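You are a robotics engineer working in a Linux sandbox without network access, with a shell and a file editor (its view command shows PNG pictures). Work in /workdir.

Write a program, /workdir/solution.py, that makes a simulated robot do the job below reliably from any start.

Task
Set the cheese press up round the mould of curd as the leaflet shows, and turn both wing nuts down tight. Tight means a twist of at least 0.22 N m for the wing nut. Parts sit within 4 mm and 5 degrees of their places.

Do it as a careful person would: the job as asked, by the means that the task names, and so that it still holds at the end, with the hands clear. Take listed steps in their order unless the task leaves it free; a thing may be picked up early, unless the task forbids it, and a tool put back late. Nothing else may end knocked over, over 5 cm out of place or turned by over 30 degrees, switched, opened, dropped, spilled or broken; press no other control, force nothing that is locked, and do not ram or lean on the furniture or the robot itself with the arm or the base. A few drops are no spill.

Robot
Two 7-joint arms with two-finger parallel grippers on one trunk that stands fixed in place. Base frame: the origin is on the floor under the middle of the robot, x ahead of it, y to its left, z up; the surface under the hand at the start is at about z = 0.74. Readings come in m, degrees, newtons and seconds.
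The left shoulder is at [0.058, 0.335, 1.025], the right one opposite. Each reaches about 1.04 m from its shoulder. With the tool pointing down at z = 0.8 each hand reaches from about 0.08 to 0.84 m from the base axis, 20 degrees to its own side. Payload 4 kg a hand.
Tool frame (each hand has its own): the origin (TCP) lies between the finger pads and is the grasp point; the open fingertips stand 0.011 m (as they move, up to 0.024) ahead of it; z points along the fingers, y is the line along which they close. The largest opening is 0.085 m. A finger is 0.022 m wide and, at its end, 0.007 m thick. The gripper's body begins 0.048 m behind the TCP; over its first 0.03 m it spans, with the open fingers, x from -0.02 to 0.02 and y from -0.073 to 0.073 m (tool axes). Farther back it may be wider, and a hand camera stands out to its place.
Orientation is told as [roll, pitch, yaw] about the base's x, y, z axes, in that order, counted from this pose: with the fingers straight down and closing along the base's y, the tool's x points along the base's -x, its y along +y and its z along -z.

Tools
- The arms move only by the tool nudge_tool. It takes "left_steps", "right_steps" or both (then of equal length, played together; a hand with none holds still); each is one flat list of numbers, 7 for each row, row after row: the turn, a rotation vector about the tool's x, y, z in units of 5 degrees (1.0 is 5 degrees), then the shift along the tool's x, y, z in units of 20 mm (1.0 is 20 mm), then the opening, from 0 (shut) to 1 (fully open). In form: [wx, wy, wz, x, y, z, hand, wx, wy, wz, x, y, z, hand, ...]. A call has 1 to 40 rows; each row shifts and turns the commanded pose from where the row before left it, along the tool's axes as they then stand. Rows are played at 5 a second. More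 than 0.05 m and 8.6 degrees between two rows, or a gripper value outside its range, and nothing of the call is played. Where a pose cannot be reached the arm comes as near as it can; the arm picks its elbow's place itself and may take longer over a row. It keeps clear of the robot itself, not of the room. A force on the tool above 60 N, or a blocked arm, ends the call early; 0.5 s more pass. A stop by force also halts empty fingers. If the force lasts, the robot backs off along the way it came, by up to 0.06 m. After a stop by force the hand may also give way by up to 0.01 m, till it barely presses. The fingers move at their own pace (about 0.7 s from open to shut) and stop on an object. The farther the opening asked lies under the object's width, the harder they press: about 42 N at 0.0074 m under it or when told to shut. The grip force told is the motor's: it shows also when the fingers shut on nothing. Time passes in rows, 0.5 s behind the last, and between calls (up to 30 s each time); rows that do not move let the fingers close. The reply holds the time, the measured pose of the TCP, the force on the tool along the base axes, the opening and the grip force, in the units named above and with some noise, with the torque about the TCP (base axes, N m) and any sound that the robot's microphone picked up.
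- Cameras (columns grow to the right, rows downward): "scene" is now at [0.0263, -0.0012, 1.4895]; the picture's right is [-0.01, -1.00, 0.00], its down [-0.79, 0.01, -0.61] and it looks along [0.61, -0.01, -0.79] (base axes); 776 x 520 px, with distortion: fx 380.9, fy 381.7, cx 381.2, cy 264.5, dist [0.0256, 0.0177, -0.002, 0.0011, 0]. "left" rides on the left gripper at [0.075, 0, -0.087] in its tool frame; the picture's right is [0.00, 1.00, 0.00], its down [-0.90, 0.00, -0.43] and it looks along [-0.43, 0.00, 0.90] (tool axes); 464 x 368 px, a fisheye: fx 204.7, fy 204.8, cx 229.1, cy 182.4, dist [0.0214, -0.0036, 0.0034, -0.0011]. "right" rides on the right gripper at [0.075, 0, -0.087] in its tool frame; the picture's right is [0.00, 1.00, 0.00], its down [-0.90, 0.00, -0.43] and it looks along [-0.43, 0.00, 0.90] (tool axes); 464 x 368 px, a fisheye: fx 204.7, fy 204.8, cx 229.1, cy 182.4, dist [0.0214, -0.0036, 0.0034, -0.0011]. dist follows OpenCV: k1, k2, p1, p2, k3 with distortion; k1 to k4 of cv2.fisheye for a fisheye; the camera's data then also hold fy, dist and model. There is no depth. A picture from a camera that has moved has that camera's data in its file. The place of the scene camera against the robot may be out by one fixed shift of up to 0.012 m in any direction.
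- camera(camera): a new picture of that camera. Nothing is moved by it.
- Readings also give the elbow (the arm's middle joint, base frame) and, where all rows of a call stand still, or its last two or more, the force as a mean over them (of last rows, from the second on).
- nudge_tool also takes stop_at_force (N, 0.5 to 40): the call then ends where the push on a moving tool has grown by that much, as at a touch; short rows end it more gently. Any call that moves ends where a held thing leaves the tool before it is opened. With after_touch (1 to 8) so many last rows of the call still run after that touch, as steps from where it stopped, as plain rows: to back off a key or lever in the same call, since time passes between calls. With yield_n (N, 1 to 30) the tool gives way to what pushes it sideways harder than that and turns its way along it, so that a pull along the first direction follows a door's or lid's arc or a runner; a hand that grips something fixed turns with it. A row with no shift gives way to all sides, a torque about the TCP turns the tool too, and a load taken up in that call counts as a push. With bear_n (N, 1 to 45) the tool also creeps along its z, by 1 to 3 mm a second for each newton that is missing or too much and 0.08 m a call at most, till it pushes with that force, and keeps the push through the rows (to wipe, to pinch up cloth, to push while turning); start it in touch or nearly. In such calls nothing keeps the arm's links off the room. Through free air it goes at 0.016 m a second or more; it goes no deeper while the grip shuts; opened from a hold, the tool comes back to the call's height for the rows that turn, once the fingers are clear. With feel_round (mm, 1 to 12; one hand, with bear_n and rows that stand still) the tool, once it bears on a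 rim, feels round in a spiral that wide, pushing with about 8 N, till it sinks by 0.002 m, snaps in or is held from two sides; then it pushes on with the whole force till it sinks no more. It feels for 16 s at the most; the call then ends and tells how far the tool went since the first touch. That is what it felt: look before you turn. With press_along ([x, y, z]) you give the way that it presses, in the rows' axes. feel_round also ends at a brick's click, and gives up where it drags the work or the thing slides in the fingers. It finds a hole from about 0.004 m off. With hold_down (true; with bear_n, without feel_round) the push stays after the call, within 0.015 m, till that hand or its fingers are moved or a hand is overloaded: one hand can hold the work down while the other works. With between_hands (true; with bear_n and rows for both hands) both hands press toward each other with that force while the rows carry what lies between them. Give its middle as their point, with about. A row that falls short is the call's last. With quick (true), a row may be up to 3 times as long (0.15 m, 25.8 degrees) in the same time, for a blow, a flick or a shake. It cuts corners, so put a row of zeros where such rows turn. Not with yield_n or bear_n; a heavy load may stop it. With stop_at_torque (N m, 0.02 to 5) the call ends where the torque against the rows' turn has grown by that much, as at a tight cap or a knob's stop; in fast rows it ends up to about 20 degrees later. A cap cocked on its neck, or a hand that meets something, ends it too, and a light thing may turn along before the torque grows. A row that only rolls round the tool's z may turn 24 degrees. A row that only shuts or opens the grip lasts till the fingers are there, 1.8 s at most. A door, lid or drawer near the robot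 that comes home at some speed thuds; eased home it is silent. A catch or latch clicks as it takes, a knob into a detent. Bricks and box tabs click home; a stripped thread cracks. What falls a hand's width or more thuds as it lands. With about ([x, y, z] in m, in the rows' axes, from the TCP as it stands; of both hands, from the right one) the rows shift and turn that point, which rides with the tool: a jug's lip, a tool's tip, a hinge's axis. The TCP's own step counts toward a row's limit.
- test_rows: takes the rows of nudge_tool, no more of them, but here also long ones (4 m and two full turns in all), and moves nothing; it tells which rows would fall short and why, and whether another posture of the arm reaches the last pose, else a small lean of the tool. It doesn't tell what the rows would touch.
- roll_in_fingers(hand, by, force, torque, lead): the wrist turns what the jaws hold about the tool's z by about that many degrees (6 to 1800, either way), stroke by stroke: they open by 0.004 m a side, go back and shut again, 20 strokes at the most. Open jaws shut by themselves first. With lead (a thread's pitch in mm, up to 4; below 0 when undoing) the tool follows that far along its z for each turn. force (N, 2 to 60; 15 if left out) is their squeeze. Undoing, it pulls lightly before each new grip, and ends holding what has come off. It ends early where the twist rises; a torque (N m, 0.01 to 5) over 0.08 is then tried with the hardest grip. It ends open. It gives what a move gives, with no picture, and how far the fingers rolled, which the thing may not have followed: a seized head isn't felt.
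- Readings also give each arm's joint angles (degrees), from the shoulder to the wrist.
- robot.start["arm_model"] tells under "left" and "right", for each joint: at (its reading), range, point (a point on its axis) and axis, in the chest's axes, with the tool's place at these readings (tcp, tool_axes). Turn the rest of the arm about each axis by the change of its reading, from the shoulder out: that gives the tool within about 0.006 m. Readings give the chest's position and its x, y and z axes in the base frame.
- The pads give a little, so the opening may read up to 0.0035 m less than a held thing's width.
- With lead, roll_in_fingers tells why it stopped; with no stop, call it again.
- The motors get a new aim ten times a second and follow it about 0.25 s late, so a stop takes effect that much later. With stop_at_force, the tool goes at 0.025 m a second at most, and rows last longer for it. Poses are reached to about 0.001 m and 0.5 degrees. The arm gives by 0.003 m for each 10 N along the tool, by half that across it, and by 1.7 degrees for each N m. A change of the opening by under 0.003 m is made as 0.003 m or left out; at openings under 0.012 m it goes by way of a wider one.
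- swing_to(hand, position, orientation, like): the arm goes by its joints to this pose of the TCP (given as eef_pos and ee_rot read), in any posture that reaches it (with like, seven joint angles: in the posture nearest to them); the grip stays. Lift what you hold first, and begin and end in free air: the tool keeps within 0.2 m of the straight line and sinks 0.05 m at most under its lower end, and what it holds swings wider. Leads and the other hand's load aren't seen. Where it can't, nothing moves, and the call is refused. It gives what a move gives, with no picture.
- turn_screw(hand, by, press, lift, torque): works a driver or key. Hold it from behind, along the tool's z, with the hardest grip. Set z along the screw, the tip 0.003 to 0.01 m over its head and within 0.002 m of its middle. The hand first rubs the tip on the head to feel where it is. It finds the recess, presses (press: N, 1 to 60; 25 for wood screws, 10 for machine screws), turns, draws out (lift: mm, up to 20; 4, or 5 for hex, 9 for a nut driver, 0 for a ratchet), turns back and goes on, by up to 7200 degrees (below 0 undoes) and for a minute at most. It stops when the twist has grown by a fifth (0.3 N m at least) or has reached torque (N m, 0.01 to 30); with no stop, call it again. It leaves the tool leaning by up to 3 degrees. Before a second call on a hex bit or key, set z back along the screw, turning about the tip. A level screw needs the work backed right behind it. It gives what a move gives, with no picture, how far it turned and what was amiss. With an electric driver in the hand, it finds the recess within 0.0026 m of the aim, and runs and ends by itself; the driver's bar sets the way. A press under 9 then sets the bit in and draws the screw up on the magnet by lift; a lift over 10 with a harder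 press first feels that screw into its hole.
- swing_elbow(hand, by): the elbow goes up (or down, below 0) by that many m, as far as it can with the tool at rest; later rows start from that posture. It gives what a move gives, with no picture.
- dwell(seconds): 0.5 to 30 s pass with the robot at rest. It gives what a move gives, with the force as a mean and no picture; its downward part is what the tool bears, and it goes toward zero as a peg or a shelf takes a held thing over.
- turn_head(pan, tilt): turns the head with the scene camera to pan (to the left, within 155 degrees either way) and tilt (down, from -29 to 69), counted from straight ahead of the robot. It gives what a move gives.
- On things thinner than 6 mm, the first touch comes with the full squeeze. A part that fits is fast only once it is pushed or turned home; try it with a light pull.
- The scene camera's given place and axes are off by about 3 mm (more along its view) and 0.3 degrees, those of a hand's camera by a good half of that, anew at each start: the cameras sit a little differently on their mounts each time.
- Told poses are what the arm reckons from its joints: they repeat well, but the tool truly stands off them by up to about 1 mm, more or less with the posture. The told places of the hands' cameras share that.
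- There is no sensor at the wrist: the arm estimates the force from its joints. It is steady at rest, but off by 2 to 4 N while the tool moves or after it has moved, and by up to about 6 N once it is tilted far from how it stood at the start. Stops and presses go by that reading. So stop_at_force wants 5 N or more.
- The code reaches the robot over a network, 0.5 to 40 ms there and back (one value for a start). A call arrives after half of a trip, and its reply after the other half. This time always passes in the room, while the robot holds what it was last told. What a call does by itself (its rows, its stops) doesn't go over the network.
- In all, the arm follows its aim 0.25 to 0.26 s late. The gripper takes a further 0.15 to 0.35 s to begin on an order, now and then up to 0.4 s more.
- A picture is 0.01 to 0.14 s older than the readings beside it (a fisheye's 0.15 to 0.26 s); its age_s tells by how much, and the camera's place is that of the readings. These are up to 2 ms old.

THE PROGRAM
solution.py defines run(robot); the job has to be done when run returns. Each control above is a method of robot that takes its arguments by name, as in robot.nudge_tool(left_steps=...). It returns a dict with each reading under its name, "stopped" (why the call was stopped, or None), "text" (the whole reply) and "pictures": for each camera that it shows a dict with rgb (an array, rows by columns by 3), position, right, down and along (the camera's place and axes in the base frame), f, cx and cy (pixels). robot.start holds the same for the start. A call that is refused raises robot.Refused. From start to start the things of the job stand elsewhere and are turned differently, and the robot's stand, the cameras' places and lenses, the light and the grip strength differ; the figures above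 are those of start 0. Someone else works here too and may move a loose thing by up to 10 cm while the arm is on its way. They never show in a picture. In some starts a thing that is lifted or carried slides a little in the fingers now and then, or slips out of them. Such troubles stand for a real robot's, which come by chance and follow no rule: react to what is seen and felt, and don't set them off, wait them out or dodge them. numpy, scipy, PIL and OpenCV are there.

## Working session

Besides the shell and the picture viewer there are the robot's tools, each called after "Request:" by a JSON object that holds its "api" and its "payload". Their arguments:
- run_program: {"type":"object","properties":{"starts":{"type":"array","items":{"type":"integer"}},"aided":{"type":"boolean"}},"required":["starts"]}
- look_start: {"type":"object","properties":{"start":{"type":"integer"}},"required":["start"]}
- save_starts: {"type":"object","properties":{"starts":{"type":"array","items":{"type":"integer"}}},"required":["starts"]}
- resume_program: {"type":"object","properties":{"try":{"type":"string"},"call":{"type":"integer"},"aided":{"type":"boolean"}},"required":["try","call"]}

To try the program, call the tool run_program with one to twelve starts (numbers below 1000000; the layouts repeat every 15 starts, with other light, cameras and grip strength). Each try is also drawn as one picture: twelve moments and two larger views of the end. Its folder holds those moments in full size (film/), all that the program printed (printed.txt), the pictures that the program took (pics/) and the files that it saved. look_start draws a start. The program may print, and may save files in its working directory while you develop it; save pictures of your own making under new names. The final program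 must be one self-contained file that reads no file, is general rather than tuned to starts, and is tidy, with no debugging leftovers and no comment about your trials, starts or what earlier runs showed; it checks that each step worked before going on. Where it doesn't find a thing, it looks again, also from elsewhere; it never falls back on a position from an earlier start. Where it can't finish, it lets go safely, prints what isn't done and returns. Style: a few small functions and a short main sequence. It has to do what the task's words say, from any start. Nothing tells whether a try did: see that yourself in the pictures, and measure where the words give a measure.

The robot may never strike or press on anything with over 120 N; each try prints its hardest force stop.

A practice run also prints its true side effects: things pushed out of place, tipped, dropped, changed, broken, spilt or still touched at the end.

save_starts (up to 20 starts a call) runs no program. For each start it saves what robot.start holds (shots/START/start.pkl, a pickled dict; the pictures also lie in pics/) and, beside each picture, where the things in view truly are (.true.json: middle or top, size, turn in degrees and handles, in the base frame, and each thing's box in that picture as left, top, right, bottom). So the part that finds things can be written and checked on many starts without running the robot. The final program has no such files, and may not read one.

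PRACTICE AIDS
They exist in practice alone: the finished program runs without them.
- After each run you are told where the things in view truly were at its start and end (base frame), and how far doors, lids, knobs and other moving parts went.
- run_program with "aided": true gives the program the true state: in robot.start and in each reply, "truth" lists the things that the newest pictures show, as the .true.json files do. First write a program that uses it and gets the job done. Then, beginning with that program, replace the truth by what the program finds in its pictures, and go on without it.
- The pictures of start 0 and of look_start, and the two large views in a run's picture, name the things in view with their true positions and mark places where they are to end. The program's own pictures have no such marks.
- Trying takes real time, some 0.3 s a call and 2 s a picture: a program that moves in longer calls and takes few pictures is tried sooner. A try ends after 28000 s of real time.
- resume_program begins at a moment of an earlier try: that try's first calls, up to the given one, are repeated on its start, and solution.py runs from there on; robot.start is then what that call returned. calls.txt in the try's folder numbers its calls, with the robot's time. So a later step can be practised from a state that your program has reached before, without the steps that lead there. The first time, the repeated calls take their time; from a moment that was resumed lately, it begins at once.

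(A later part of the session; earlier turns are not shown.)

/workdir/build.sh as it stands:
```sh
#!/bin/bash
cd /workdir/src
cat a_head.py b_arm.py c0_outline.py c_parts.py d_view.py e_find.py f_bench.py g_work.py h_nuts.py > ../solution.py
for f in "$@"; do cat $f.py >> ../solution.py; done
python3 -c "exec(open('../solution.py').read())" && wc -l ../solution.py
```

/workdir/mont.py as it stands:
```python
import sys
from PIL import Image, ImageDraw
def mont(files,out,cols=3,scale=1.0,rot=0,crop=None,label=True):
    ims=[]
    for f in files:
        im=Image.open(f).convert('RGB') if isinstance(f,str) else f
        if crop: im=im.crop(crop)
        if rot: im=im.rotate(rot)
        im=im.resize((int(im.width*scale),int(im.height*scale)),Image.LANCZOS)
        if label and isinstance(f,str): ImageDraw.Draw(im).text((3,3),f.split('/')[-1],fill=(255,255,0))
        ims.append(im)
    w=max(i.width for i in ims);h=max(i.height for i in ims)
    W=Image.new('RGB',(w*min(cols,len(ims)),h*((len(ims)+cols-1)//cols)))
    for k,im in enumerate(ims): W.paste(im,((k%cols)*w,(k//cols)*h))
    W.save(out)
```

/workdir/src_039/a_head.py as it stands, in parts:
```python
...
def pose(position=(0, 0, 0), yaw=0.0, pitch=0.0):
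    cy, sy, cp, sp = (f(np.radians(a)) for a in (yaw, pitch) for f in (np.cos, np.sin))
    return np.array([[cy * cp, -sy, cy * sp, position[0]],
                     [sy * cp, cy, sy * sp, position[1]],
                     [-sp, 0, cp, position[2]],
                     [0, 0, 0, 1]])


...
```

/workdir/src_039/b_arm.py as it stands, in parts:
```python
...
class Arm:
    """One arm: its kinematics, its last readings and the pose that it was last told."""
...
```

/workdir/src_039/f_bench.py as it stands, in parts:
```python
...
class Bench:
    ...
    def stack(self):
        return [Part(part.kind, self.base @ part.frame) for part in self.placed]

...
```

Request:
{"api": "run_program", "payload": {"starts": [126,127,128,129,130,131,132,133,134,137,138,139]}}

```text
start 126: the program ran to its end; ended at 1774 s after 998 calls; force stops 0; side effects: none; picture: runs/039_start126/film.png
truly, at the start (base frame, m): whey dish middle [0.645, 0.166, 0.75], turned -179.0 degrees; cheese mould middle [0.492, -0.27, 0.77], turned -47.0 degrees; yellow pressing disc middle [0.399, 0.238, 0.755], turned -40.0 degrees; red pusher block middle [0.781, -0.289, 0.758], turned 132.0 degrees; wooden pressing bar middle [0.348, 0.031, 0.749], turned 116.0 degrees; metal top bar middle [0.348, -0.281, 0.745], turned -68.0 degrees; spring middle [0.549, 0.259, 0.756], turned -52.0 degrees; brass collar middle [0.484, 0.128, 0.744], turned -63.0 degrees; spring middle [0.602, -0.304, 0.756], turned 1.0 degrees; brass collar middle [0.694, -0.145, 0.744], turned -152.0 degrees; wing nut middle [0.504, 0.384, 0.748], turned -146.0 degrees; wing nut middle [0.477, -0.412, 0.748], turned 110.0 degrees; cheese press base middle [0.51, -0.05, 0.838], turned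 -90.0 degrees; leaflet middle [0.847, 0.279, 0.873], turned -87.0 degrees
truly, at the end (base frame, m): whey dish middle [0.51, -0.05, 0.78], turned 33.0 degrees; cheese mould middle [0.508, -0.05, 0.803], turned 102.0 degrees; yellow pressing disc middle [0.51, -0.05, 0.822], turned -112.0 degrees; red pusher block middle [0.51, -0.049, 0.835], turned 87.0 degrees; wooden pressing bar middle [0.51, -0.051, 0.862], turned 90.0 degrees; metal top bar middle [0.51, -0.05, 0.908], turned -90.0 degrees; spring middle [0.509, -0.139, 0.886], turned 130.0 degrees; brass collar middle [0.509, 0.038, 0.918], turned 56.0 degrees; spring middle [0.51, 0.039, 0.887], turned 154.0 degrees; brass collar middle [0.51, -0.138, 0.917], turned 88.0 degrees; wing nut middle [0.51, 0.037, 0.933], turned 60.0 degrees; wing nut middle [0.51, -0.139, 0.932], turned 112.0 degrees
Trying again: the right arm was stopped in row 3 (right hand): the held thing left the tool; the commanded pose is now the measured one.
Trying again: the right arm was stopped (right hand): the held thing left the tool; the commanded pose is now the measured one.
The press is set up and both wing nuts are tight.

start 127: the program ran to its end; ended at 1556 s after 878 calls; force stops 0; side effects: none; picture: runs/039_start127/film.png
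truly, at the start (base frame, m): whey dish middle [0.647, 0.118, 0.75], turned 155.0 degrees; cheese mould middle [0.784, -0.281, 0.77], turned 103.0 degrees; yellow pressing disc middle [0.413, 0.187, 0.755], turned -5.0 degrees; red pusher block middle [0.428, -0.285, 0.758], turned 73.0 degrees; wooden pressing bar middle [0.399, 0.007, 0.749], turned -100.0 degrees; metal top bar middle [0.632, -0.509, 0.745], turned -169.0 degrees; spring middle [0.679, -0.077, 0.756], turned 94.0 degrees; brass collar middle [0.54, 0.32, 0.744], turned 66.0 degrees; spring middle [0.773, -0.175, 0.756], turned -14.0 degrees; brass collar middle [0.609, -0.274, 0.744], turned 78.0 degrees; wing nut middle [0.729, 0.242, 0.748], turned -39.0 degrees; wing nut middle [0.568, -0.36, 0.748], turned -107.0 degrees; cheese press base middle [0.56, -0.1, 0.838], turned -90.0 degrees
truly, at the end (base frame, m): whey dish middle [0.561, -0.1, 0.78], turned 22.0 degrees; cheese mould middle [0.561, -0.1, 0.803], turned -168.0 degrees; yellow pressing disc middle [0.561, -0.1, 0.822], turned 112.0 degrees; red pusher block middle [0.561, -0.099, 0.835], turned -106.0 degrees; wooden pressing bar middle [0.559, -0.1, 0.862], turned -91.0 degrees; metal top bar middle [0.561, -0.101, 0.908], turned -91.0 degrees; spring middle [0.559, -0.188, 0.886], turned -176.0 degrees; brass collar middle [0.56, -0.188, 0.917], turned -101.0 degrees; spring middle [0.562, -0.012, 0.887], turned 28.0 degrees; brass collar middle [0.562, -0.012, 0.918], turned 96.0 degrees; wing nut middle [0.561, -0.013, 0.933], turned 46.0 degrees; wing nut middle [0.559, -0.189, 0.932], turned 169.0 degrees
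Trying again: the left arm was stopped in row 3 (left hand): the held thing left the tool; the commanded pose is now the measured one.
Trying again: the right arm was stopped in row 6 (right hand): the held thing left the tool; the commanded pose is now the measured one.
Trying again: the right arm was stopped in row 3 (right hand): the held thing left the tool; the commanded pose is now the measured one.
Trying again: the right arm was stopped (right hand): the held thing left the tool; the commanded pose is now the measured one.
The press is set up and both wing nuts are tight.

start 128: the program ran to its end; ended at 1774 s after 949 calls; force stops 0; side effects: none; picture: runs/039_start128/film.png
truly, at the start (base frame, m): whey dish middle [0.637, 0.15, 0.75], turned -1.0 degrees; cheese mould middle [0.746, -0.195, 0.77], turned -2.0 degrees; yellow pressing disc middle [0.477, 0.149, 0.755], turned -40.0 degrees; red pusher block middle [0.495, -0.309, 0.758], turned 8.0 degrees; wooden pressing bar middle [0.364, 0.114, 0.749], turned -89.0 degrees; metal top bar middle [0.357, -0.224, 0.745], turned 90.0 degrees; spring middle [0.542, 0.245, 0.756], turned 175.0 degrees; brass collar middle [0.681, 0.269, 0.744], turned 23.0 degrees; spring middle [0.417, -0.308, 0.756], turned -98.0 degrees; brass collar middle [0.658, -0.421, 0.744], turned -70.0 degrees; wing nut middle [0.527, 0.335, 0.748], turned 108.0 degrees; wing nut middle [0.824, -0.419, 0.748], turned -138.0 degrees; cheese press base middle [0.56, -0.1, 0.838], turned -90.0 degrees
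truly, at the end (base frame, m): whey dish middle [0.561, -0.098, 0.779], turned 17.0 degrees; cheese mould middle [0.561, -0.098, 0.803], turned 91.0 degrees; yellow pressing disc middle [0.562, -0.098, 0.822], turned 69.0 degrees; red pusher block middle [0.561, -0.099, 0.835], turned 9.0 degrees; wooden pressing bar middle [0.561, -0.099, 0.862], turned -90.0 degrees; metal top bar middle [0.561, -0.098, 0.908], turned -90.0 degrees; spring middle [0.563, -0.011, 0.887], turned -12.0 degrees; brass collar middle [0.561, -0.187, 0.916], turned -82.0 degrees; spring middle [0.562, -0.187, 0.886], turned 83.0 degrees; brass collar middle [0.562, -0.011, 0.918], turned 92.0 degrees; wing nut middle [0.561, -0.187, 0.932], turned 94.0 degrees; wing nut middle [0.561, -0.011, 0.933], turned 90.0 degrees
Trying again: the fingers missed the whey dish.
Trying again: the left arm was stopped (left hand): the held thing left the tool; the commanded pose is now the measured one.
Trying again: the left arm was stopped in row 4 (left hand): the held thing left the tool; the commanded pose is now the measured one.
The press is set up and both wing nuts are tight.

start 129: the program ran to its end; ended at 1594 s after 879 calls; force stops 0; side effects: none; picture: runs/039_start129/film.png
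truly, at the start (base frame, m): whey dish middle [0.789, 0.318, 0.75], turned -157.0 degrees; cheese mould middle [0.869, -0.1, 0.77], turned -138.0 degrees; yellow pressing disc middle [0.575, 0.411, 0.755], turned 14.0 degrees; red pusher block middle [0.494, 0.018, 0.758], turned 60.0 degrees; wooden pressing bar middle [0.484, 0.211, 0.749], turned 107.0 degrees; metal top bar middle [0.571, -0.148, 0.745], turned -86.0 degrees; spring middle [0.715, 0.472, 0.756], turned -118.0 degrees; brass collar middle [0.654, 0.283, 0.744], turned -66.0 degrees; spring middle [0.606, -0.301, 0.756], turned 127.0 degrees; brass collar middle [0.722, -0.093, 0.744], turned 78.0 degrees; wing nut middle [0.467, 0.518, 0.748], turned -59.0 degrees; wing nut middle [0.726, -0.25, 0.748], turned -99.0 degrees; cheese press base middle [0.66, 0.1, 0.838], turned -90.0 degrees
truly, at the end (base frame, m): whey dish middle [0.662, 0.102, 0.78], turned 114.0 degrees; cheese mould middle [0.663, 0.101, 0.803], turned -152.0 degrees; yellow pressing disc middle [0.662, 0.101, 0.822], turned -61.0 degrees; red pusher block middle [0.661, 0.101, 0.835], turned -45.0 degrees; wooden pressing bar middle [0.663, 0.1, 0.862], turned 90.0 degrees; metal top bar middle [0.662, 0.101, 0.908], turned -91.0 degrees; spring middle [0.663, 0.189, 0.887], turned 88.0 degrees; brass collar middle [0.663, 0.188, 0.918], turned -98.0 degrees; spring middle [0.661, 0.014, 0.886], turned -84.0 degrees; brass collar middle [0.662, 0.012, 0.917], turned -19.0 degrees; wing nut middle [0.662, 0.188, 0.933], turned -104.0 degrees; wing nut middle [0.661, 0.012, 0.932], turned 174.0 degrees
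Trying again: the fingers missed the spring.
The press is set up and both wing nuts are tight.

start 130: the program ran to its end; ended at 1545 s after 884 calls; force stops 0; side effects: none; picture: runs/039_start130/film.png
truly, at the start (base frame, m): whey dish middle [0.73, 0.401, 0.75], turned -92.0 degrees; cheese mould middle [0.455, -0.418, 0.77], turned -152.0 degrees; yellow pressing disc middle [0.632, 0.145, 0.755], turned -86.0 degrees; red pusher block middle [0.656, -0.396, 0.758], turned -98.0 degrees; wooden pressing bar middle [0.596, 0.328, 0.749], turned -72.0 degrees; metal top bar middle [0.452, -0.146, 0.745], turned -107.0 degrees; spring middle [0.826, 0.09, 0.756], turned -166.0 degrees; brass collar middle [0.812, -0.049, 0.744], turned 104.0 degrees; spring middle [0.631, -0.311, 0.756], turned -119.0 degrees; brass collar middle [0.724, -0.288, 0.744], turned 120.0 degrees; wing nut middle [0.508, 0.291, 0.748], turned 123.0 degrees; wing nut middle [0.631, -0.227, 0.748], turned 10.0 degrees; cheese press base middle [0.61, -0.05, 0.838], turned -90.0 degrees
truly, at the end (base frame, m): whey dish middle [0.611, -0.05, 0.78], turned -180.0 degrees; cheese mould middle [0.61, -0.051, 0.803], turned 28.0 degrees; yellow pressing disc middle [0.611, -0.051, 0.822], turned 5.0 degrees; red pusher block middle [0.611, -0.051, 0.835], turned -22.0 degrees; wooden pressing bar middle [0.611, -0.05, 0.862], turned -90.0 degrees; metal top bar middle [0.611, -0.051, 0.908], turned -91.0 degrees; spring middle [0.611, -0.139, 0.886], turned 101.0 degrees; brass collar middle [0.61, -0.139, 0.917], turned -164.0 degrees; spring middle [0.612, 0.037, 0.887], turned -91.0 degrees; brass collar middle [0.612, 0.037, 0.918], turned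 150.0 degrees; wing nut middle [0.611, 0.037, 0.933], turned 60.0 degrees; wing nut middle [0.61, -0.139, 0.932], turned 162.0 degrees
truly, parts that move: goods wagon rear wheel turns from 0 (shut) to 360 (open) degrees: -0 at the start, -0 to -0 on the way, -0 at the end; milk wagon rear wheel turns from 0 (shut) to 360 (open) degrees: -0 at the start, -0 to -0 on the way, -0 at the end
Trying again: the fingers missed the whey dish.
The press is set up and both wing nuts are tight.

start 131: the program ran to its end; ended at 458 s after 256 calls; force stops 10, the hardest at 92 N; side effects: cp low is still touched; picture: runs/039_start131/film.png
truly, at the start (base frame, m): whey dish middle [0.625, 0.237, 0.75], turned -95.0 degrees; cheese mould middle [0.663, -0.197, 0.77], turned -76.0 degrees; yellow pressing disc middle [0.471, 0.185, 0.755], turned -103.0 degrees; red pusher block middle [0.429, -0.068, 0.758], turned -133.0 degrees; wooden pressing bar middle [0.355, 0.145, 0.749], turned -86.0 degrees; metal top bar middle [0.432, -0.225, 0.745], turned 85.0 degrees; spring middle [0.35, 0.337, 0.756], turned 87.0 degrees; brass collar middle [0.65, 0.436, 0.744], turned -138.0 degrees; spring middle [0.685, -0.037, 0.756], turned 79.0 degrees; brass collar middle [0.513, -0.381, 0.744], turned -62.0 degrees; wing nut middle [0.468, 0.342, 0.748], turned -139.0 degrees; wing nut middle [0.553, -0.279, 0.748], turned 18.0 degrees; cheese press base middle [0.56, 0.0, 0.838], turned -90.0 degrees; leaflet middle [0.837, 0.4, 0.873], turned -90.0 degrees
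truly, at the end (base frame, m): whey dish middle [0.516, 0.214, 0.78], turned -158.0 degrees; cheese mould middle [0.514, 0.214, 0.804], turned 116.0 degrees; yellow pressing disc middle [0.514, 0.213, 0.823], turned -20.0 degrees; red pusher block middle [0.513, 0.213, 0.836], turned -48.0 degrees; wooden pressing bar middle [0.416, 0.118, 0.91], turned -99.0 degrees; metal top bar middle [0.432, -0.225, 0.745], turned 85.0 degrees; spring middle [0.35, 0.337, 0.756], turned 87.0 degrees; brass collar middle [0.65, 0.436, 0.744], turned -138.0 degrees; spring middle [0.709, -0.021, 0.756], turned 12.0 degrees; brass collar middle [0.513, -0.381, 0.744], turned -62.0 degrees; wing nut middle [0.468, 0.342, 0.748], turned -139.0 degrees; wing nut middle [0.553, -0.279, 0.748], turned 18.0 degrees; cheese press base middle [0.518, 0.214, 0.838], turned 8.0 degrees
Trying again: the base is not where it was.
Trying again: the right arm was stopped (right hand): the force on the tool passed its limit at 74 N (the readings are from after the stop); the commanded pose is now the measured one.
Trying again: the right arm was stopped (right hand): the force on the tool passed its limit at 84 N (the readings are from after the stop); the commanded pose is now the measured one.
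Trying again: the right arm was stopped (right hand): the force on the tool passed its limit at 72 N (the readings are from after the stop); the commanded pose is now the measured one.
Trying again: the right arm was stopped (right hand): the force on the tool passed its limit at 74 N (the readings are from after the stop); the commanded pose is now the measured one.
Trying again: the right arm was stopped (right hand): the force on the tool passed its limit at 80 N (the readings are from after the stop); the commanded pose is now the measured one.
Trying again: the right arm was stopped (right hand): the force on the tool passed its limit at 72 N (the readings are from after the stop); the commanded pose is now the measured one.
Trying again: the right arm was stopped (right hand): the force on the tool passed its limit at 92 N (the readings are from after the stop); the commanded pose is now the measured one.
Trying again: the right arm was stopped (right hand): the force on the tool passed its limit at 71 N (the readings are from after the stop); the commanded pose is now the measured one.
Stopped because the right arm was stopped (right hand): the force on the tool passed its limit at 92 N (the readings are from after the stop); the commanded pose is now the measured one. Not done: placing the wooden bar, placing the spring, placing the spring, placing the metal bar, placing the brass collar, placing the brass collar, placing the wing nut, placing the wing nut, tightening the wing nuts.

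start 132: the program ran to its end; ended at 2333 s after 1457 calls; force stops 0; side effects: none; picture: runs/039_start132/film.png
truly, at the start (base frame, m): whey dish middle [0.777, 0.31, 0.75], turned -61.0 degrees; cheese mould middle [0.811, -0.19, 0.77], turned -80.0 degrees; yellow pressing disc middle [0.606, 0.28, 0.755], turned -84.0 degrees; red pusher block middle [0.521, -0.222, 0.758], turned 33.0 degrees; wooden pressing bar middle [0.504, 0.222, 0.749], turned -87.0 degrees; metal top bar middle [0.515, -0.052, 0.745], turned -84.0 degrees; spring middle [0.576, 0.124, 0.756], turned 47.0 degrees; brass collar middle [0.794, 0.481, 0.744], turned -180.0 degrees; spring middle [0.598, -0.109, 0.756], turned 139.0 degrees; brass collar middle [0.624, -0.287, 0.744], turned -12.0 degrees; wing nut middle [0.612, 0.423, 0.748], turned 55.0 degrees; wing nut middle [0.513, -0.366, 0.748], turned 77.0 degrees; cheese press base middle [0.71, 0.05, 0.838], turned -90.0 degrees
truly, at the end (base frame, m): whey dish middle [0.71, 0.048, 0.78], turned -153.0 degrees; cheese mould middle [0.71, 0.047, 0.803], turned -2.0 degrees; yellow pressing disc middle [0.711, 0.046, 0.823], turned -145.0 degrees; red pusher block middle [0.711, 0.045, 0.835], turned 94.0 degrees; wooden pressing bar middle [0.711, 0.048, 0.862], turned -91.0 degrees; metal top bar middle [0.71, 0.048, 0.908], turned -91.0 degrees; spring middle [0.711, 0.136, 0.886], turned 60.0 degrees; brass collar middle [0.709, -0.04, 0.918], turned 62.0 degrees; spring middle [0.708, -0.04, 0.888], turned 46.0 degrees; brass collar middle [0.711, 0.136, 0.916], turned 74.0 degrees; wing nut middle [0.712, 0.136, 0.932], turned 78.0 degrees; wing nut middle [0.71, -0.04, 0.934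], turned 122.0 degrees
Trying again: the fingers missed the spring.
The press is set up and both wing nuts are tight.

start 133: the program ran to its end; ended at 1541 s after 883 calls; force stops 0; side effects: none; picture: runs/039_start133/film.png
truly, at the start (base frame, m): whey dish middle [0.516, 0.112, 0.75], turned -18.0 degrees; cheese mould middle [0.742, -0.503, 0.77], turned 121.0 degrees; yellow pressing disc middle [0.411, 0.287, 0.755], turned -74.0 degrees; red pusher block middle [0.838, -0.16, 0.758], turned -119.0 degrees; wooden pressing bar middle [0.369, 0.017, 0.749], turned -72.0 degrees; metal top bar middle [0.401, -0.286, 0.745], turned -99.0 degrees; spring middle [0.69, 0.271, 0.756], turned -66.0 degrees; brass collar middle [0.726, -0.052, 0.744], turned -59.0 degrees; spring middle [0.533, -0.531, 0.756], turned 119.0 degrees; brass collar middle [0.62, -0.437, 0.744], turned 96.0 degrees; wing nut middle [0.535, 0.256, 0.748], turned -95.0 degrees; wing nut middle [0.603, -0.508, 0.748], turned 172.0 degrees; cheese press base middle [0.56, -0.1, 0.838], turned -90.0 degrees; leaflet middle [0.892, 0.162, 0.873], turned -86.0 degrees
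truly, at the end (base frame, m): whey dish middle [0.561, -0.1, 0.78], turned -16.0 degrees; cheese mould middle [0.561, -0.1, 0.803], turned -146.0 degrees; yellow pressing disc middle [0.56, -0.1, 0.822], turned -164.0 degrees; red pusher block middle [0.56, -0.101, 0.835], turned -119.0 degrees; wooden pressing bar middle [0.561, -0.1, 0.862], turned -90.0 degrees; metal top bar middle [0.561, -0.1, 0.908], turned 90.0 degrees; spring middle [0.562, -0.188, 0.886], turned 161.0 degrees; brass collar middle [0.562, -0.188, 0.917], turned -30.0 degrees; spring middle [0.562, -0.012, 0.887], turned -59.0 degrees; brass collar middle [0.561, -0.012, 0.918], turned -99.0 degrees; wing nut middle [0.56, -0.012, 0.933], turned 61.0 degrees; wing nut middle [0.561, -0.188, 0.932], turned -161.0 degrees
The press is set up and both wing nuts are tight.

start 134: the program ran to its end; ended at 1610 s after 910 calls; force stops 0; side effects: none; picture: runs/039_start134/film.png
truly, at the start (base frame, m): whey dish middle [0.724, 0.225, 0.75], turned -104.0 degrees; cheese mould middle [0.761, -0.391, 0.77], turned 120.0 degrees; yellow pressing disc middle [0.547, 0.333, 0.755], turned 21.0 degrees; red pusher block middle [0.836, -0.069, 0.758], turned -164.0 degrees; wooden pressing bar middle [0.468, 0.096, 0.749], turned -86.0 degrees; metal top bar middle [0.561, -0.284, 0.745], turned 146.0 degrees; spring middle [0.524, 0.173, 0.756], turned 91.0 degrees; brass collar middle [0.651, 0.469, 0.744], turned 28.0 degrees; spring middle [0.646, -0.392, 0.756], turned 58.0 degrees; brass collar middle [0.534, -0.059, 0.744], turned 113.0 degrees; wing nut middle [0.687, 0.404, 0.748], turned -82.0 degrees; wing nut middle [0.467, -0.107, 0.748], turned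 -13.0 degrees; cheese press base middle [0.66, 0.0, 0.838], turned -90.0 degrees
truly, at the end (base frame, m): whey dish middle [0.66, 0.0, 0.78], turned 165.0 degrees; cheese mould middle [0.661, 0.001, 0.803], turned -151.0 degrees; yellow pressing disc middle [0.661, 0.0, 0.822], turned -54.0 degrees; red pusher block middle [0.66, 0.001, 0.835], turned -165.0 degrees; wooden pressing bar middle [0.66, -0.001, 0.862], turned -91.0 degrees; metal top bar middle [0.661, 0.0, 0.908], turned -90.0 degrees; spring middle [0.661, -0.087, 0.886], turned 90.0 degrees; brass collar middle [0.662, 0.087, 0.918], turned -151.0 degrees; spring middle [0.661, 0.089, 0.887], turned -137.0 degrees; brass collar middle [0.66, -0.089, 0.917], turned 7.0 degrees; wing nut middle [0.661, 0.087, 0.933], turned 76.0 degrees; wing nut middle [0.66, -0.089, 0.932], turned 4.0 degrees
The press is set up and both wing nuts are tight.

start 137: the program ran to its end; ended at 1684 s after 982 calls; force stops 0; side effects: none; picture: runs/039_start137/film.png
truly, at the start (base frame, m): whey dish middle [0.661, 0.174, 0.75], turned 79.0 degrees; cheese mould middle [0.812, -0.476, 0.77], turned -138.0 degrees; yellow pressing disc middle [0.516, 0.145, 0.755], turned -86.0 degrees; red pusher block middle [0.614, -0.226, 0.758], turned -48.0 degrees; wooden pressing bar middle [0.421, 0.143, 0.749], turned -84.0 degrees; metal top bar middle [0.444, -0.121, 0.745], turned -90.0 degrees; spring middle [0.681, 0.332, 0.756], turned 10.0 degrees; brass collar middle [0.437, 0.352, 0.744], turned 36.0 degrees; spring middle [0.58, -0.386, 0.756], turned 158.0 degrees; brass collar middle [0.554, -0.251, 0.744], turned 175.0 degrees; wing nut middle [0.792, 0.191, 0.748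], turned -33.0 degrees; wing nut middle [0.618, -0.52, 0.748], turned 176.0 degrees; cheese press base middle [0.61, -0.05, 0.838], turned -90.0 degrees
truly, at the end (base frame, m): whey dish middle [0.611, -0.049, 0.78], turned -54.0 degrees; cheese mould middle [0.609, -0.049, 0.803], turned -48.0 degrees; yellow pressing disc middle [0.61, -0.049, 0.822], turned -83.0 degrees; red pusher block middle [0.611, -0.049, 0.835], turned -124.0 degrees; wooden pressing bar middle [0.61, -0.049, 0.862], turned -91.0 degrees; metal top bar middle [0.611, -0.049, 0.908], turned -91.0 degrees; spring middle [0.61, -0.137, 0.886], turned -167.0 degrees; brass collar middle [0.612, 0.039, 0.918], turned 167.0 degrees; spring middle [0.612, 0.039, 0.887], turned -37.0 degrees; brass collar middle [0.61, -0.138, 0.917], turned -36.0 degrees; wing nut middle [0.611, 0.038, 0.933], turned -119.0 degrees; wing nut middle [0.61, -0.138, 0.932], turned 180.0 degrees
Trying again: the fingers missed the cheese mould.
Trying again: the left arm was stopped (left hand): the held thing left the tool; the commanded pose is now the measured one.
The press is set up and both wing nuts are tight.

start 138: the program ran to its end; ended at 1755 s after 988 calls; force stops 0; side effects: none; picture: runs/039_start138/film.png
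truly, at the start (base frame, m): whey dish middle [0.684, 0.205, 0.75], turned -100.0 degrees; cheese mould middle [0.691, -0.277, 0.77], turned 119.0 degrees; yellow pressing disc middle [0.521, 0.328, 0.755], turned 79.0 degrees; red pusher block middle [0.811, -0.303, 0.758], turned -19.0 degrees; wooden pressing bar middle [0.416, 0.238, 0.749], turned -103.0 degrees; metal top bar middle [0.438, -0.277, 0.745], turned 79.0 degrees; spring middle [0.54, 0.245, 0.756], turned -116.0 degrees; brass collar middle [0.705, 0.354, 0.744], turned -4.0 degrees; spring middle [0.41, 0.002, 0.756], turned 118.0 degrees; brass collar middle [0.547, -0.179, 0.744], turned 79.0 degrees; wing nut middle [0.623, 0.416, 0.748], turned 96.0 degrees; wing nut middle [0.838, -0.042, 0.748], turned 41.0 degrees; cheese press base middle [0.61, 0.0, 0.838], turned -90.0 degrees
truly, at the end (base frame, m): whey dish middle [0.613, 0.001, 0.78], turned 114.0 degrees; cheese mould middle [0.613, 0.001, 0.803], turned -146.0 degrees; yellow pressing disc middle [0.614, 0.001, 0.822], turned 5.0 degrees; red pusher block middle [0.613, 0.002, 0.835], turned -45.0 degrees; wooden pressing bar middle [0.612, 0.001, 0.862], turned 91.0 degrees; metal top bar middle [0.613, 0.0, 0.908], turned -89.0 degrees; spring middle [0.614, -0.088, 0.886], turned 77.0 degrees; brass collar middle [0.612, 0.088, 0.918], turned -174.0 degrees; spring middle [0.612, 0.089, 0.887], turned -123.0 degrees; brass collar middle [0.614, -0.088, 0.917], turned 78.0 degrees; wing nut middle [0.614, -0.088, 0.932], turned 178.0 degrees; wing nut middle [0.611, 0.088, 0.933], turned -88.0 degrees
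Trying again: the right arm was stopped in row 3 (right hand): the held thing left the tool; the commanded pose is now the measured one.
The press is set up and both wing nuts are tight.

start 139: the program ran to its end; ended at 1520 s after 831 calls; force stops 0; side effects: none; picture: runs/039_start139/film.png
truly, at the start (base frame, m): whey dish middle [0.717, 0.172, 0.75], turned -134.0 degrees; cheese mould middle [0.813, -0.143, 0.77], turned -16.0 degrees; yellow pressing disc middle [0.524, 0.345, 0.755], turned -173.0 degrees; red pusher block middle [0.839, -0.329, 0.758], turned 8.0 degrees; wooden pressing bar middle [0.464, 0.041, 0.749], turned -81.0 degrees; metal top bar middle [0.557, -0.294, 0.745], turned 99.0 degrees; spring middle [0.66, 0.368, 0.756], turned 19.0 degrees; brass collar middle [0.56, 0.134, 0.744], turned 118.0 degrees; spring middle [0.629, -0.237, 0.756], turned -133.0 degrees; brass collar middle [0.64, -0.321, 0.744], turned 34.0 degrees; wing nut middle [0.728, 0.306, 0.748], turned 178.0 degrees; wing nut middle [0.74, -0.251, 0.748], turned -105.0 degrees; cheese press base middle [0.61, -0.05, 0.838], turned -90.0 degrees
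truly, at the end (base frame, m): whey dish middle [0.61, -0.048, 0.78], turned 138.0 degrees; cheese mould middle [0.608, -0.048, 0.803], turned 44.0 degrees; yellow pressing disc middle [0.608, -0.049, 0.822], turned 111.0 degrees; red pusher block middle [0.608, -0.048, 0.835], turned -8.0 degrees; wooden pressing bar middle [0.61, -0.049, 0.862], turned -91.0 degrees; metal top bar middle [0.609, -0.049, 0.908], turned -91.0 degrees; spring middle [0.608, -0.135, 0.886], turned -128.0 degrees; brass collar middle [0.61, 0.039, 0.918], turned -154.0 degrees; spring middle [0.61, 0.039, 0.887], turned -126.0 degrees; brass collar middle [0.608, -0.136, 0.917], turned 60.0 degrees; wing nut middle [0.61, 0.039, 0.933], turned 60.0 degrees; wing nut middle [0.608, -0.137, 0.932], turned -8.0 degrees
The press is set up and both wing nuts are tight.
```

```bash
cd /workdir; cmp solution.py sol_039.py && echo same; ls runs/039_start131/pics | grep png | tr '\n' ' '; echo; sed -n 175,256p runs/039_start131/calls.txt | tr '\n' ';'; ls runs/039_start131/film
```

```text
same
000_left.png 000_right.png 000_scene.png 012_scene.png 022_left.png 044_right.png 062_left.png 074_left.png 078_left.png 090_left.png 102_left.png 114_left.png 127_left.png 137_right.png 147_right.png 150_right.png 161_right.png 169_left.png 180_left.png 183_left.png 196_left.png 203_left.png 213_left.png 216_left.png 228_left.png 237_right.png 247_right.png 250_right.png 271_right.png 
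175 313.1 s nudge_tool;176 314.2 s nudge_tool;177 316.6 s nudge_tool;178 319.0 s swing_to;179 319.8 s nudge_tool;180 320.9 s dwell;181 320.9 s camera;182 323.5 s nudge_tool;183 324.6 s dwell;184 324.6 s camera;185 325.4 s nudge_tool;186 326.1 s nudge_tool;187 326.9 s nudge_tool;188 327.6 s nudge_tool;189 328.3 s nudge_tool;190 331.4 s nudge_tool;191 332.5 s nudge_tool;192 333.6 s nudge_tool;193 335.1 s nudge_tool;194 336.3 s nudge_tool;195 337.4 s dwell;196 337.4 s camera;197 340.2 s swing_to;198 343.0 s swing_to;199 343.7 s nudge_tool;200 345.9 s swing_to;201 349.4 s swing_to;202 351.5 s nudge_tool;203 352.6 s dwell;204 352.6 s camera;205 358.0 s nudge_tool;206 362.1 s nudge_tool;207 363.9 s nudge_tool;208 365.2 s nudge_tool;209 366.9 s nudge_tool;210 368.6 s swing_to;211 369.3 s nudge_tool;212 370.4 s dwell;213 370.4 s camera;214 371.9 s nudge_tool;215 373.0 s dwell;216 373.0 s camera;217 374.3 s nudge_tool;218 375.0 s nudge_tool;219 383.8 s nudge_tool;220 385.1 s nudge_tool;221 392.6 s nudge_tool;222 393.7 s nudge_tool;223 399.9 s nudge_tool;224 401.4 s nudge_tool;225 402.8 s nudge_tool;226 410.1 s nudge_tool;227 411.6 s nudge_tool;228 412.7 s nudge_tool;229 429.4 s nudge_tool;230 430.3 s nudge_tool;231 435.6 s nudge_tool;232 436.7 s nudge_tool;233 437.8 s dwell;234 437.9 s camera;235 438.7 s nudge_tool;236 439.4 s nudge_tool;237 441.1 s swing_to;238 442.4 s swing_to;239 443.1 s nudge_tool;240 444.1 s swing_to;241 444.8 s nudge_tool;242 445.8 s swing_to;243 446.6 s nudge_tool;244 447.6 s swing_to;245 448.3 s nudge_tool;246 449.3 s swing_to;247 450.0 s nudge_tool;248 451.1 s swing_to;249 451.8 s nudge_tool;250 452.8 s swing_to;251 453.5 s nudge_tool;252 454.6 s swing_to;253 455.3 s nudge_tool;254 456.3 s swing_to;255 457.0 s nudge_tool;256 458.0 s swing_to;00_0s.png
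01_21s.png
02_43s.png
03_70s.png
04_93s.png
05_137s.png
06_166s.png
07_208s.png
08_245s.png
09_304s.png
10_362s.png
11_458s.png
```

View /workdir/runs/039_start131/film.png

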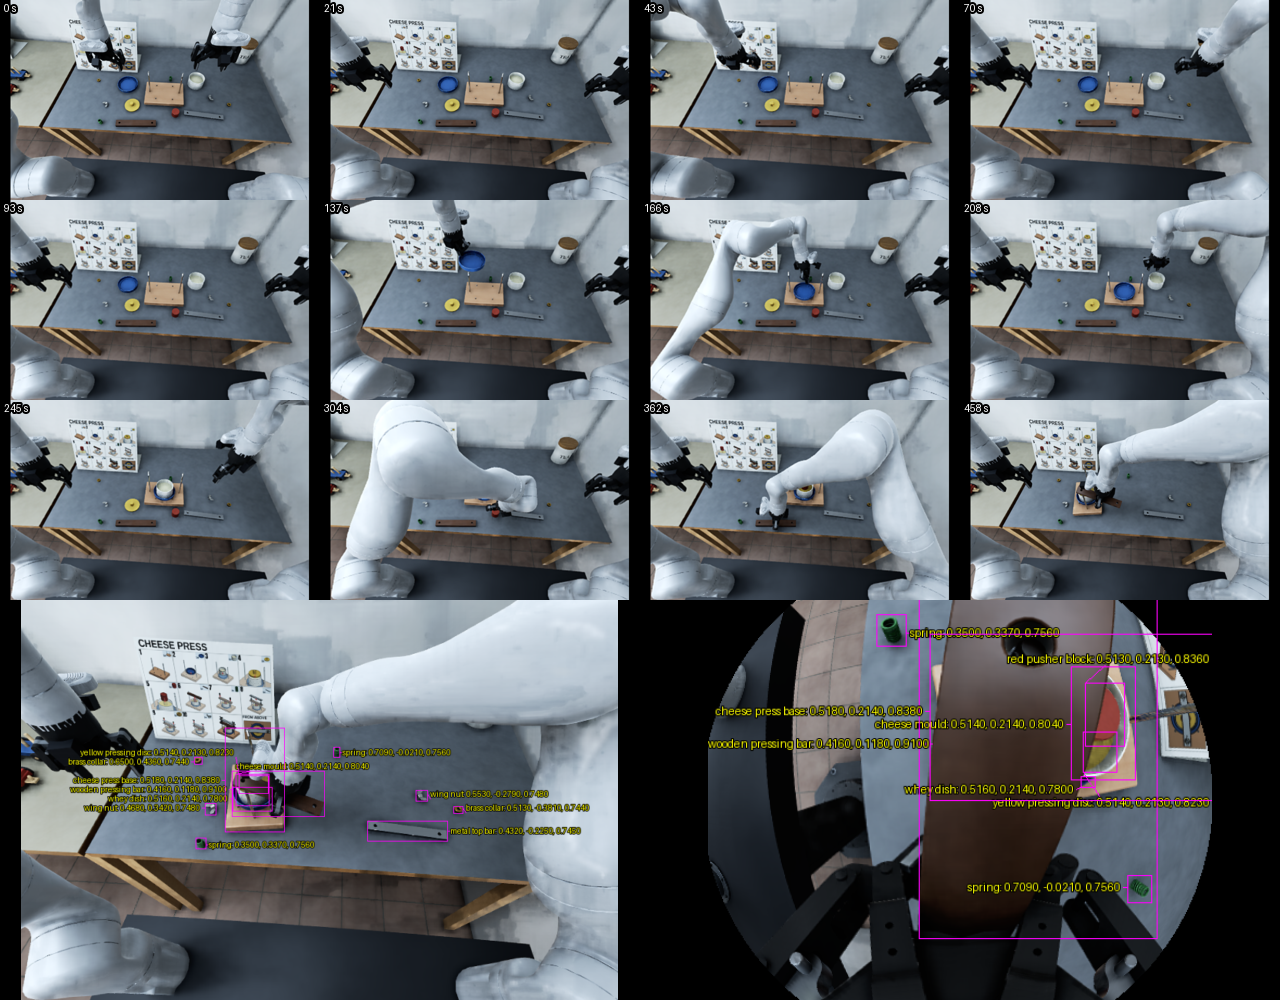

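```bash
cd /workdir; python -c "
from mont import mont
d='runs/039_start131/pics/'
mont([d+n+'.png' for n in ['237_right','247_right','250_right','271_right']],'pics/m.png',2,scale=1.5)"; for n in 237 247 250 271; do cut -c1-150 runs/039_start131/pics/${n}_right.json; echo; done
```

```text
{"position": [0.3511, 0.1961, 0.9456], "right": [0.9985, 0.0558, 0.003], "down": [0.053, -0.9622, 0.2671], "along": [0.0177, -0.2665, -0.9637], "f": 2

{"position": [0.5337, 0.0877, 1.1277], "right": [1.0, 0.002, -0.0006], "down": [0.0021, -0.9629, 0.27], "along": [-0.0001, -0.27, -0.9629], "f": 204.7

{"position": [0.5325, 0.089, 1.0737], "right": [1.0, 0.0015, -0.0011], "down": [0.0018, -0.9603, 0.2787], "along": [-0.0006, -0.2787, -0.9603], "f": 2

{"position": [0.5307, 0.0862, 1.0702], "right": [0.9998, 0.0181, 0.0104], "down": [0.0144, -0.9589, 0.2835], "along": [0.0151, -0.2832, -0.959], "f": 
```

View /workdir/pics/m.png

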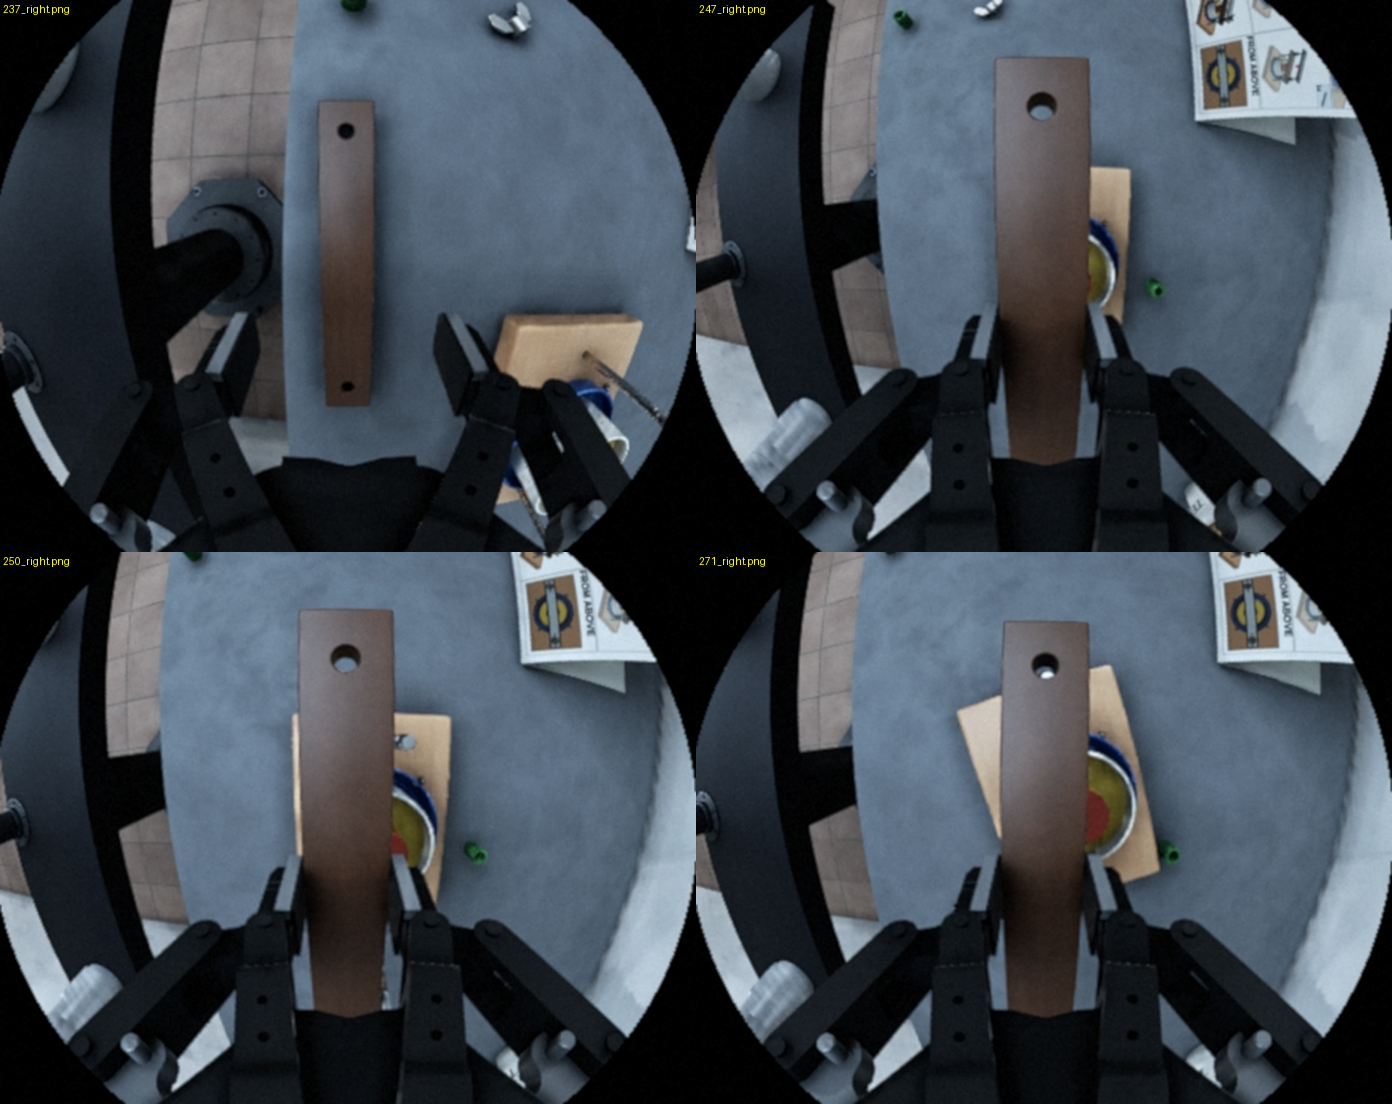

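```bash
cd /workdir; cat > src/x_bar.py <<'E'

LIMIT=480
_read2=Arm.read
def read(self,reply):
    r=_read2(self,reply)
    if S['kind']=='bar' and self.opening==0 if hasattr(self,'opening') else False:
        T={t['name']:t for t in S.get('last',[])}
        b,p=T.get('wooden pressing bar'),T.get('cheese press base')
        log('      call',[f.function for f in _insp.stack()[1:5]],self.pose[:3,3],'F',self.force,'M',self.moment,'w',self.width,'bar',b and (b['centre'],b['yaw'],b['tilt'],b['foot_top_z']),'base',p and (p['centre'],p['yaw']),(r or '')[:120])
    return r
Arm.read=read
E
./build.sh x_lib x_debug x_bar
```

```text
1479 ../solution.py
```

Request:
{"api": "run_program", "payload": {"starts": [131], "aided": true}}

```text
start 131: the program ran to its end; ended at 482 s after 267 calls; force stops 0; side effects: none; picture: runs/040_start131/film.png
truly, at the start (base frame, m): whey dish middle [0.625, 0.237, 0.75], turned -95.0 degrees; cheese mould middle [0.663, -0.197, 0.77], turned -76.0 degrees; yellow pressing disc middle [0.471, 0.185, 0.755], turned -103.0 degrees; red pusher block middle [0.429, -0.068, 0.758], turned -133.0 degrees; wooden pressing bar middle [0.355, 0.145, 0.749], turned -86.0 degrees; metal top bar middle [0.432, -0.225, 0.745], turned 85.0 degrees; spring middle [0.35, 0.337, 0.756], turned 87.0 degrees; brass collar middle [0.65, 0.436, 0.744], turned -138.0 degrees; spring middle [0.685, -0.037, 0.756], turned 79.0 degrees; brass collar middle [0.513, -0.381, 0.744], turned -62.0 degrees; wing nut middle [0.468, 0.342, 0.748], turned -139.0 degrees; wing nut middle [0.553, -0.279, 0.748], turned 18.0 degrees; cheese press base middle [0.56, 0.0, 0.838], turned -90.0 degrees; leaflet middle [0.837, 0.4, 0.873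], turned -90.0 degrees
truly, at the end (base frame, m): 
t 481.8 Stopped because DEV TIME LIMIT. Not done: placing the spring, placing the metal bar, placing the brass collar, placing the brass collar, placing the wing nut, placing the wing nut, tightening the wing nuts.
```

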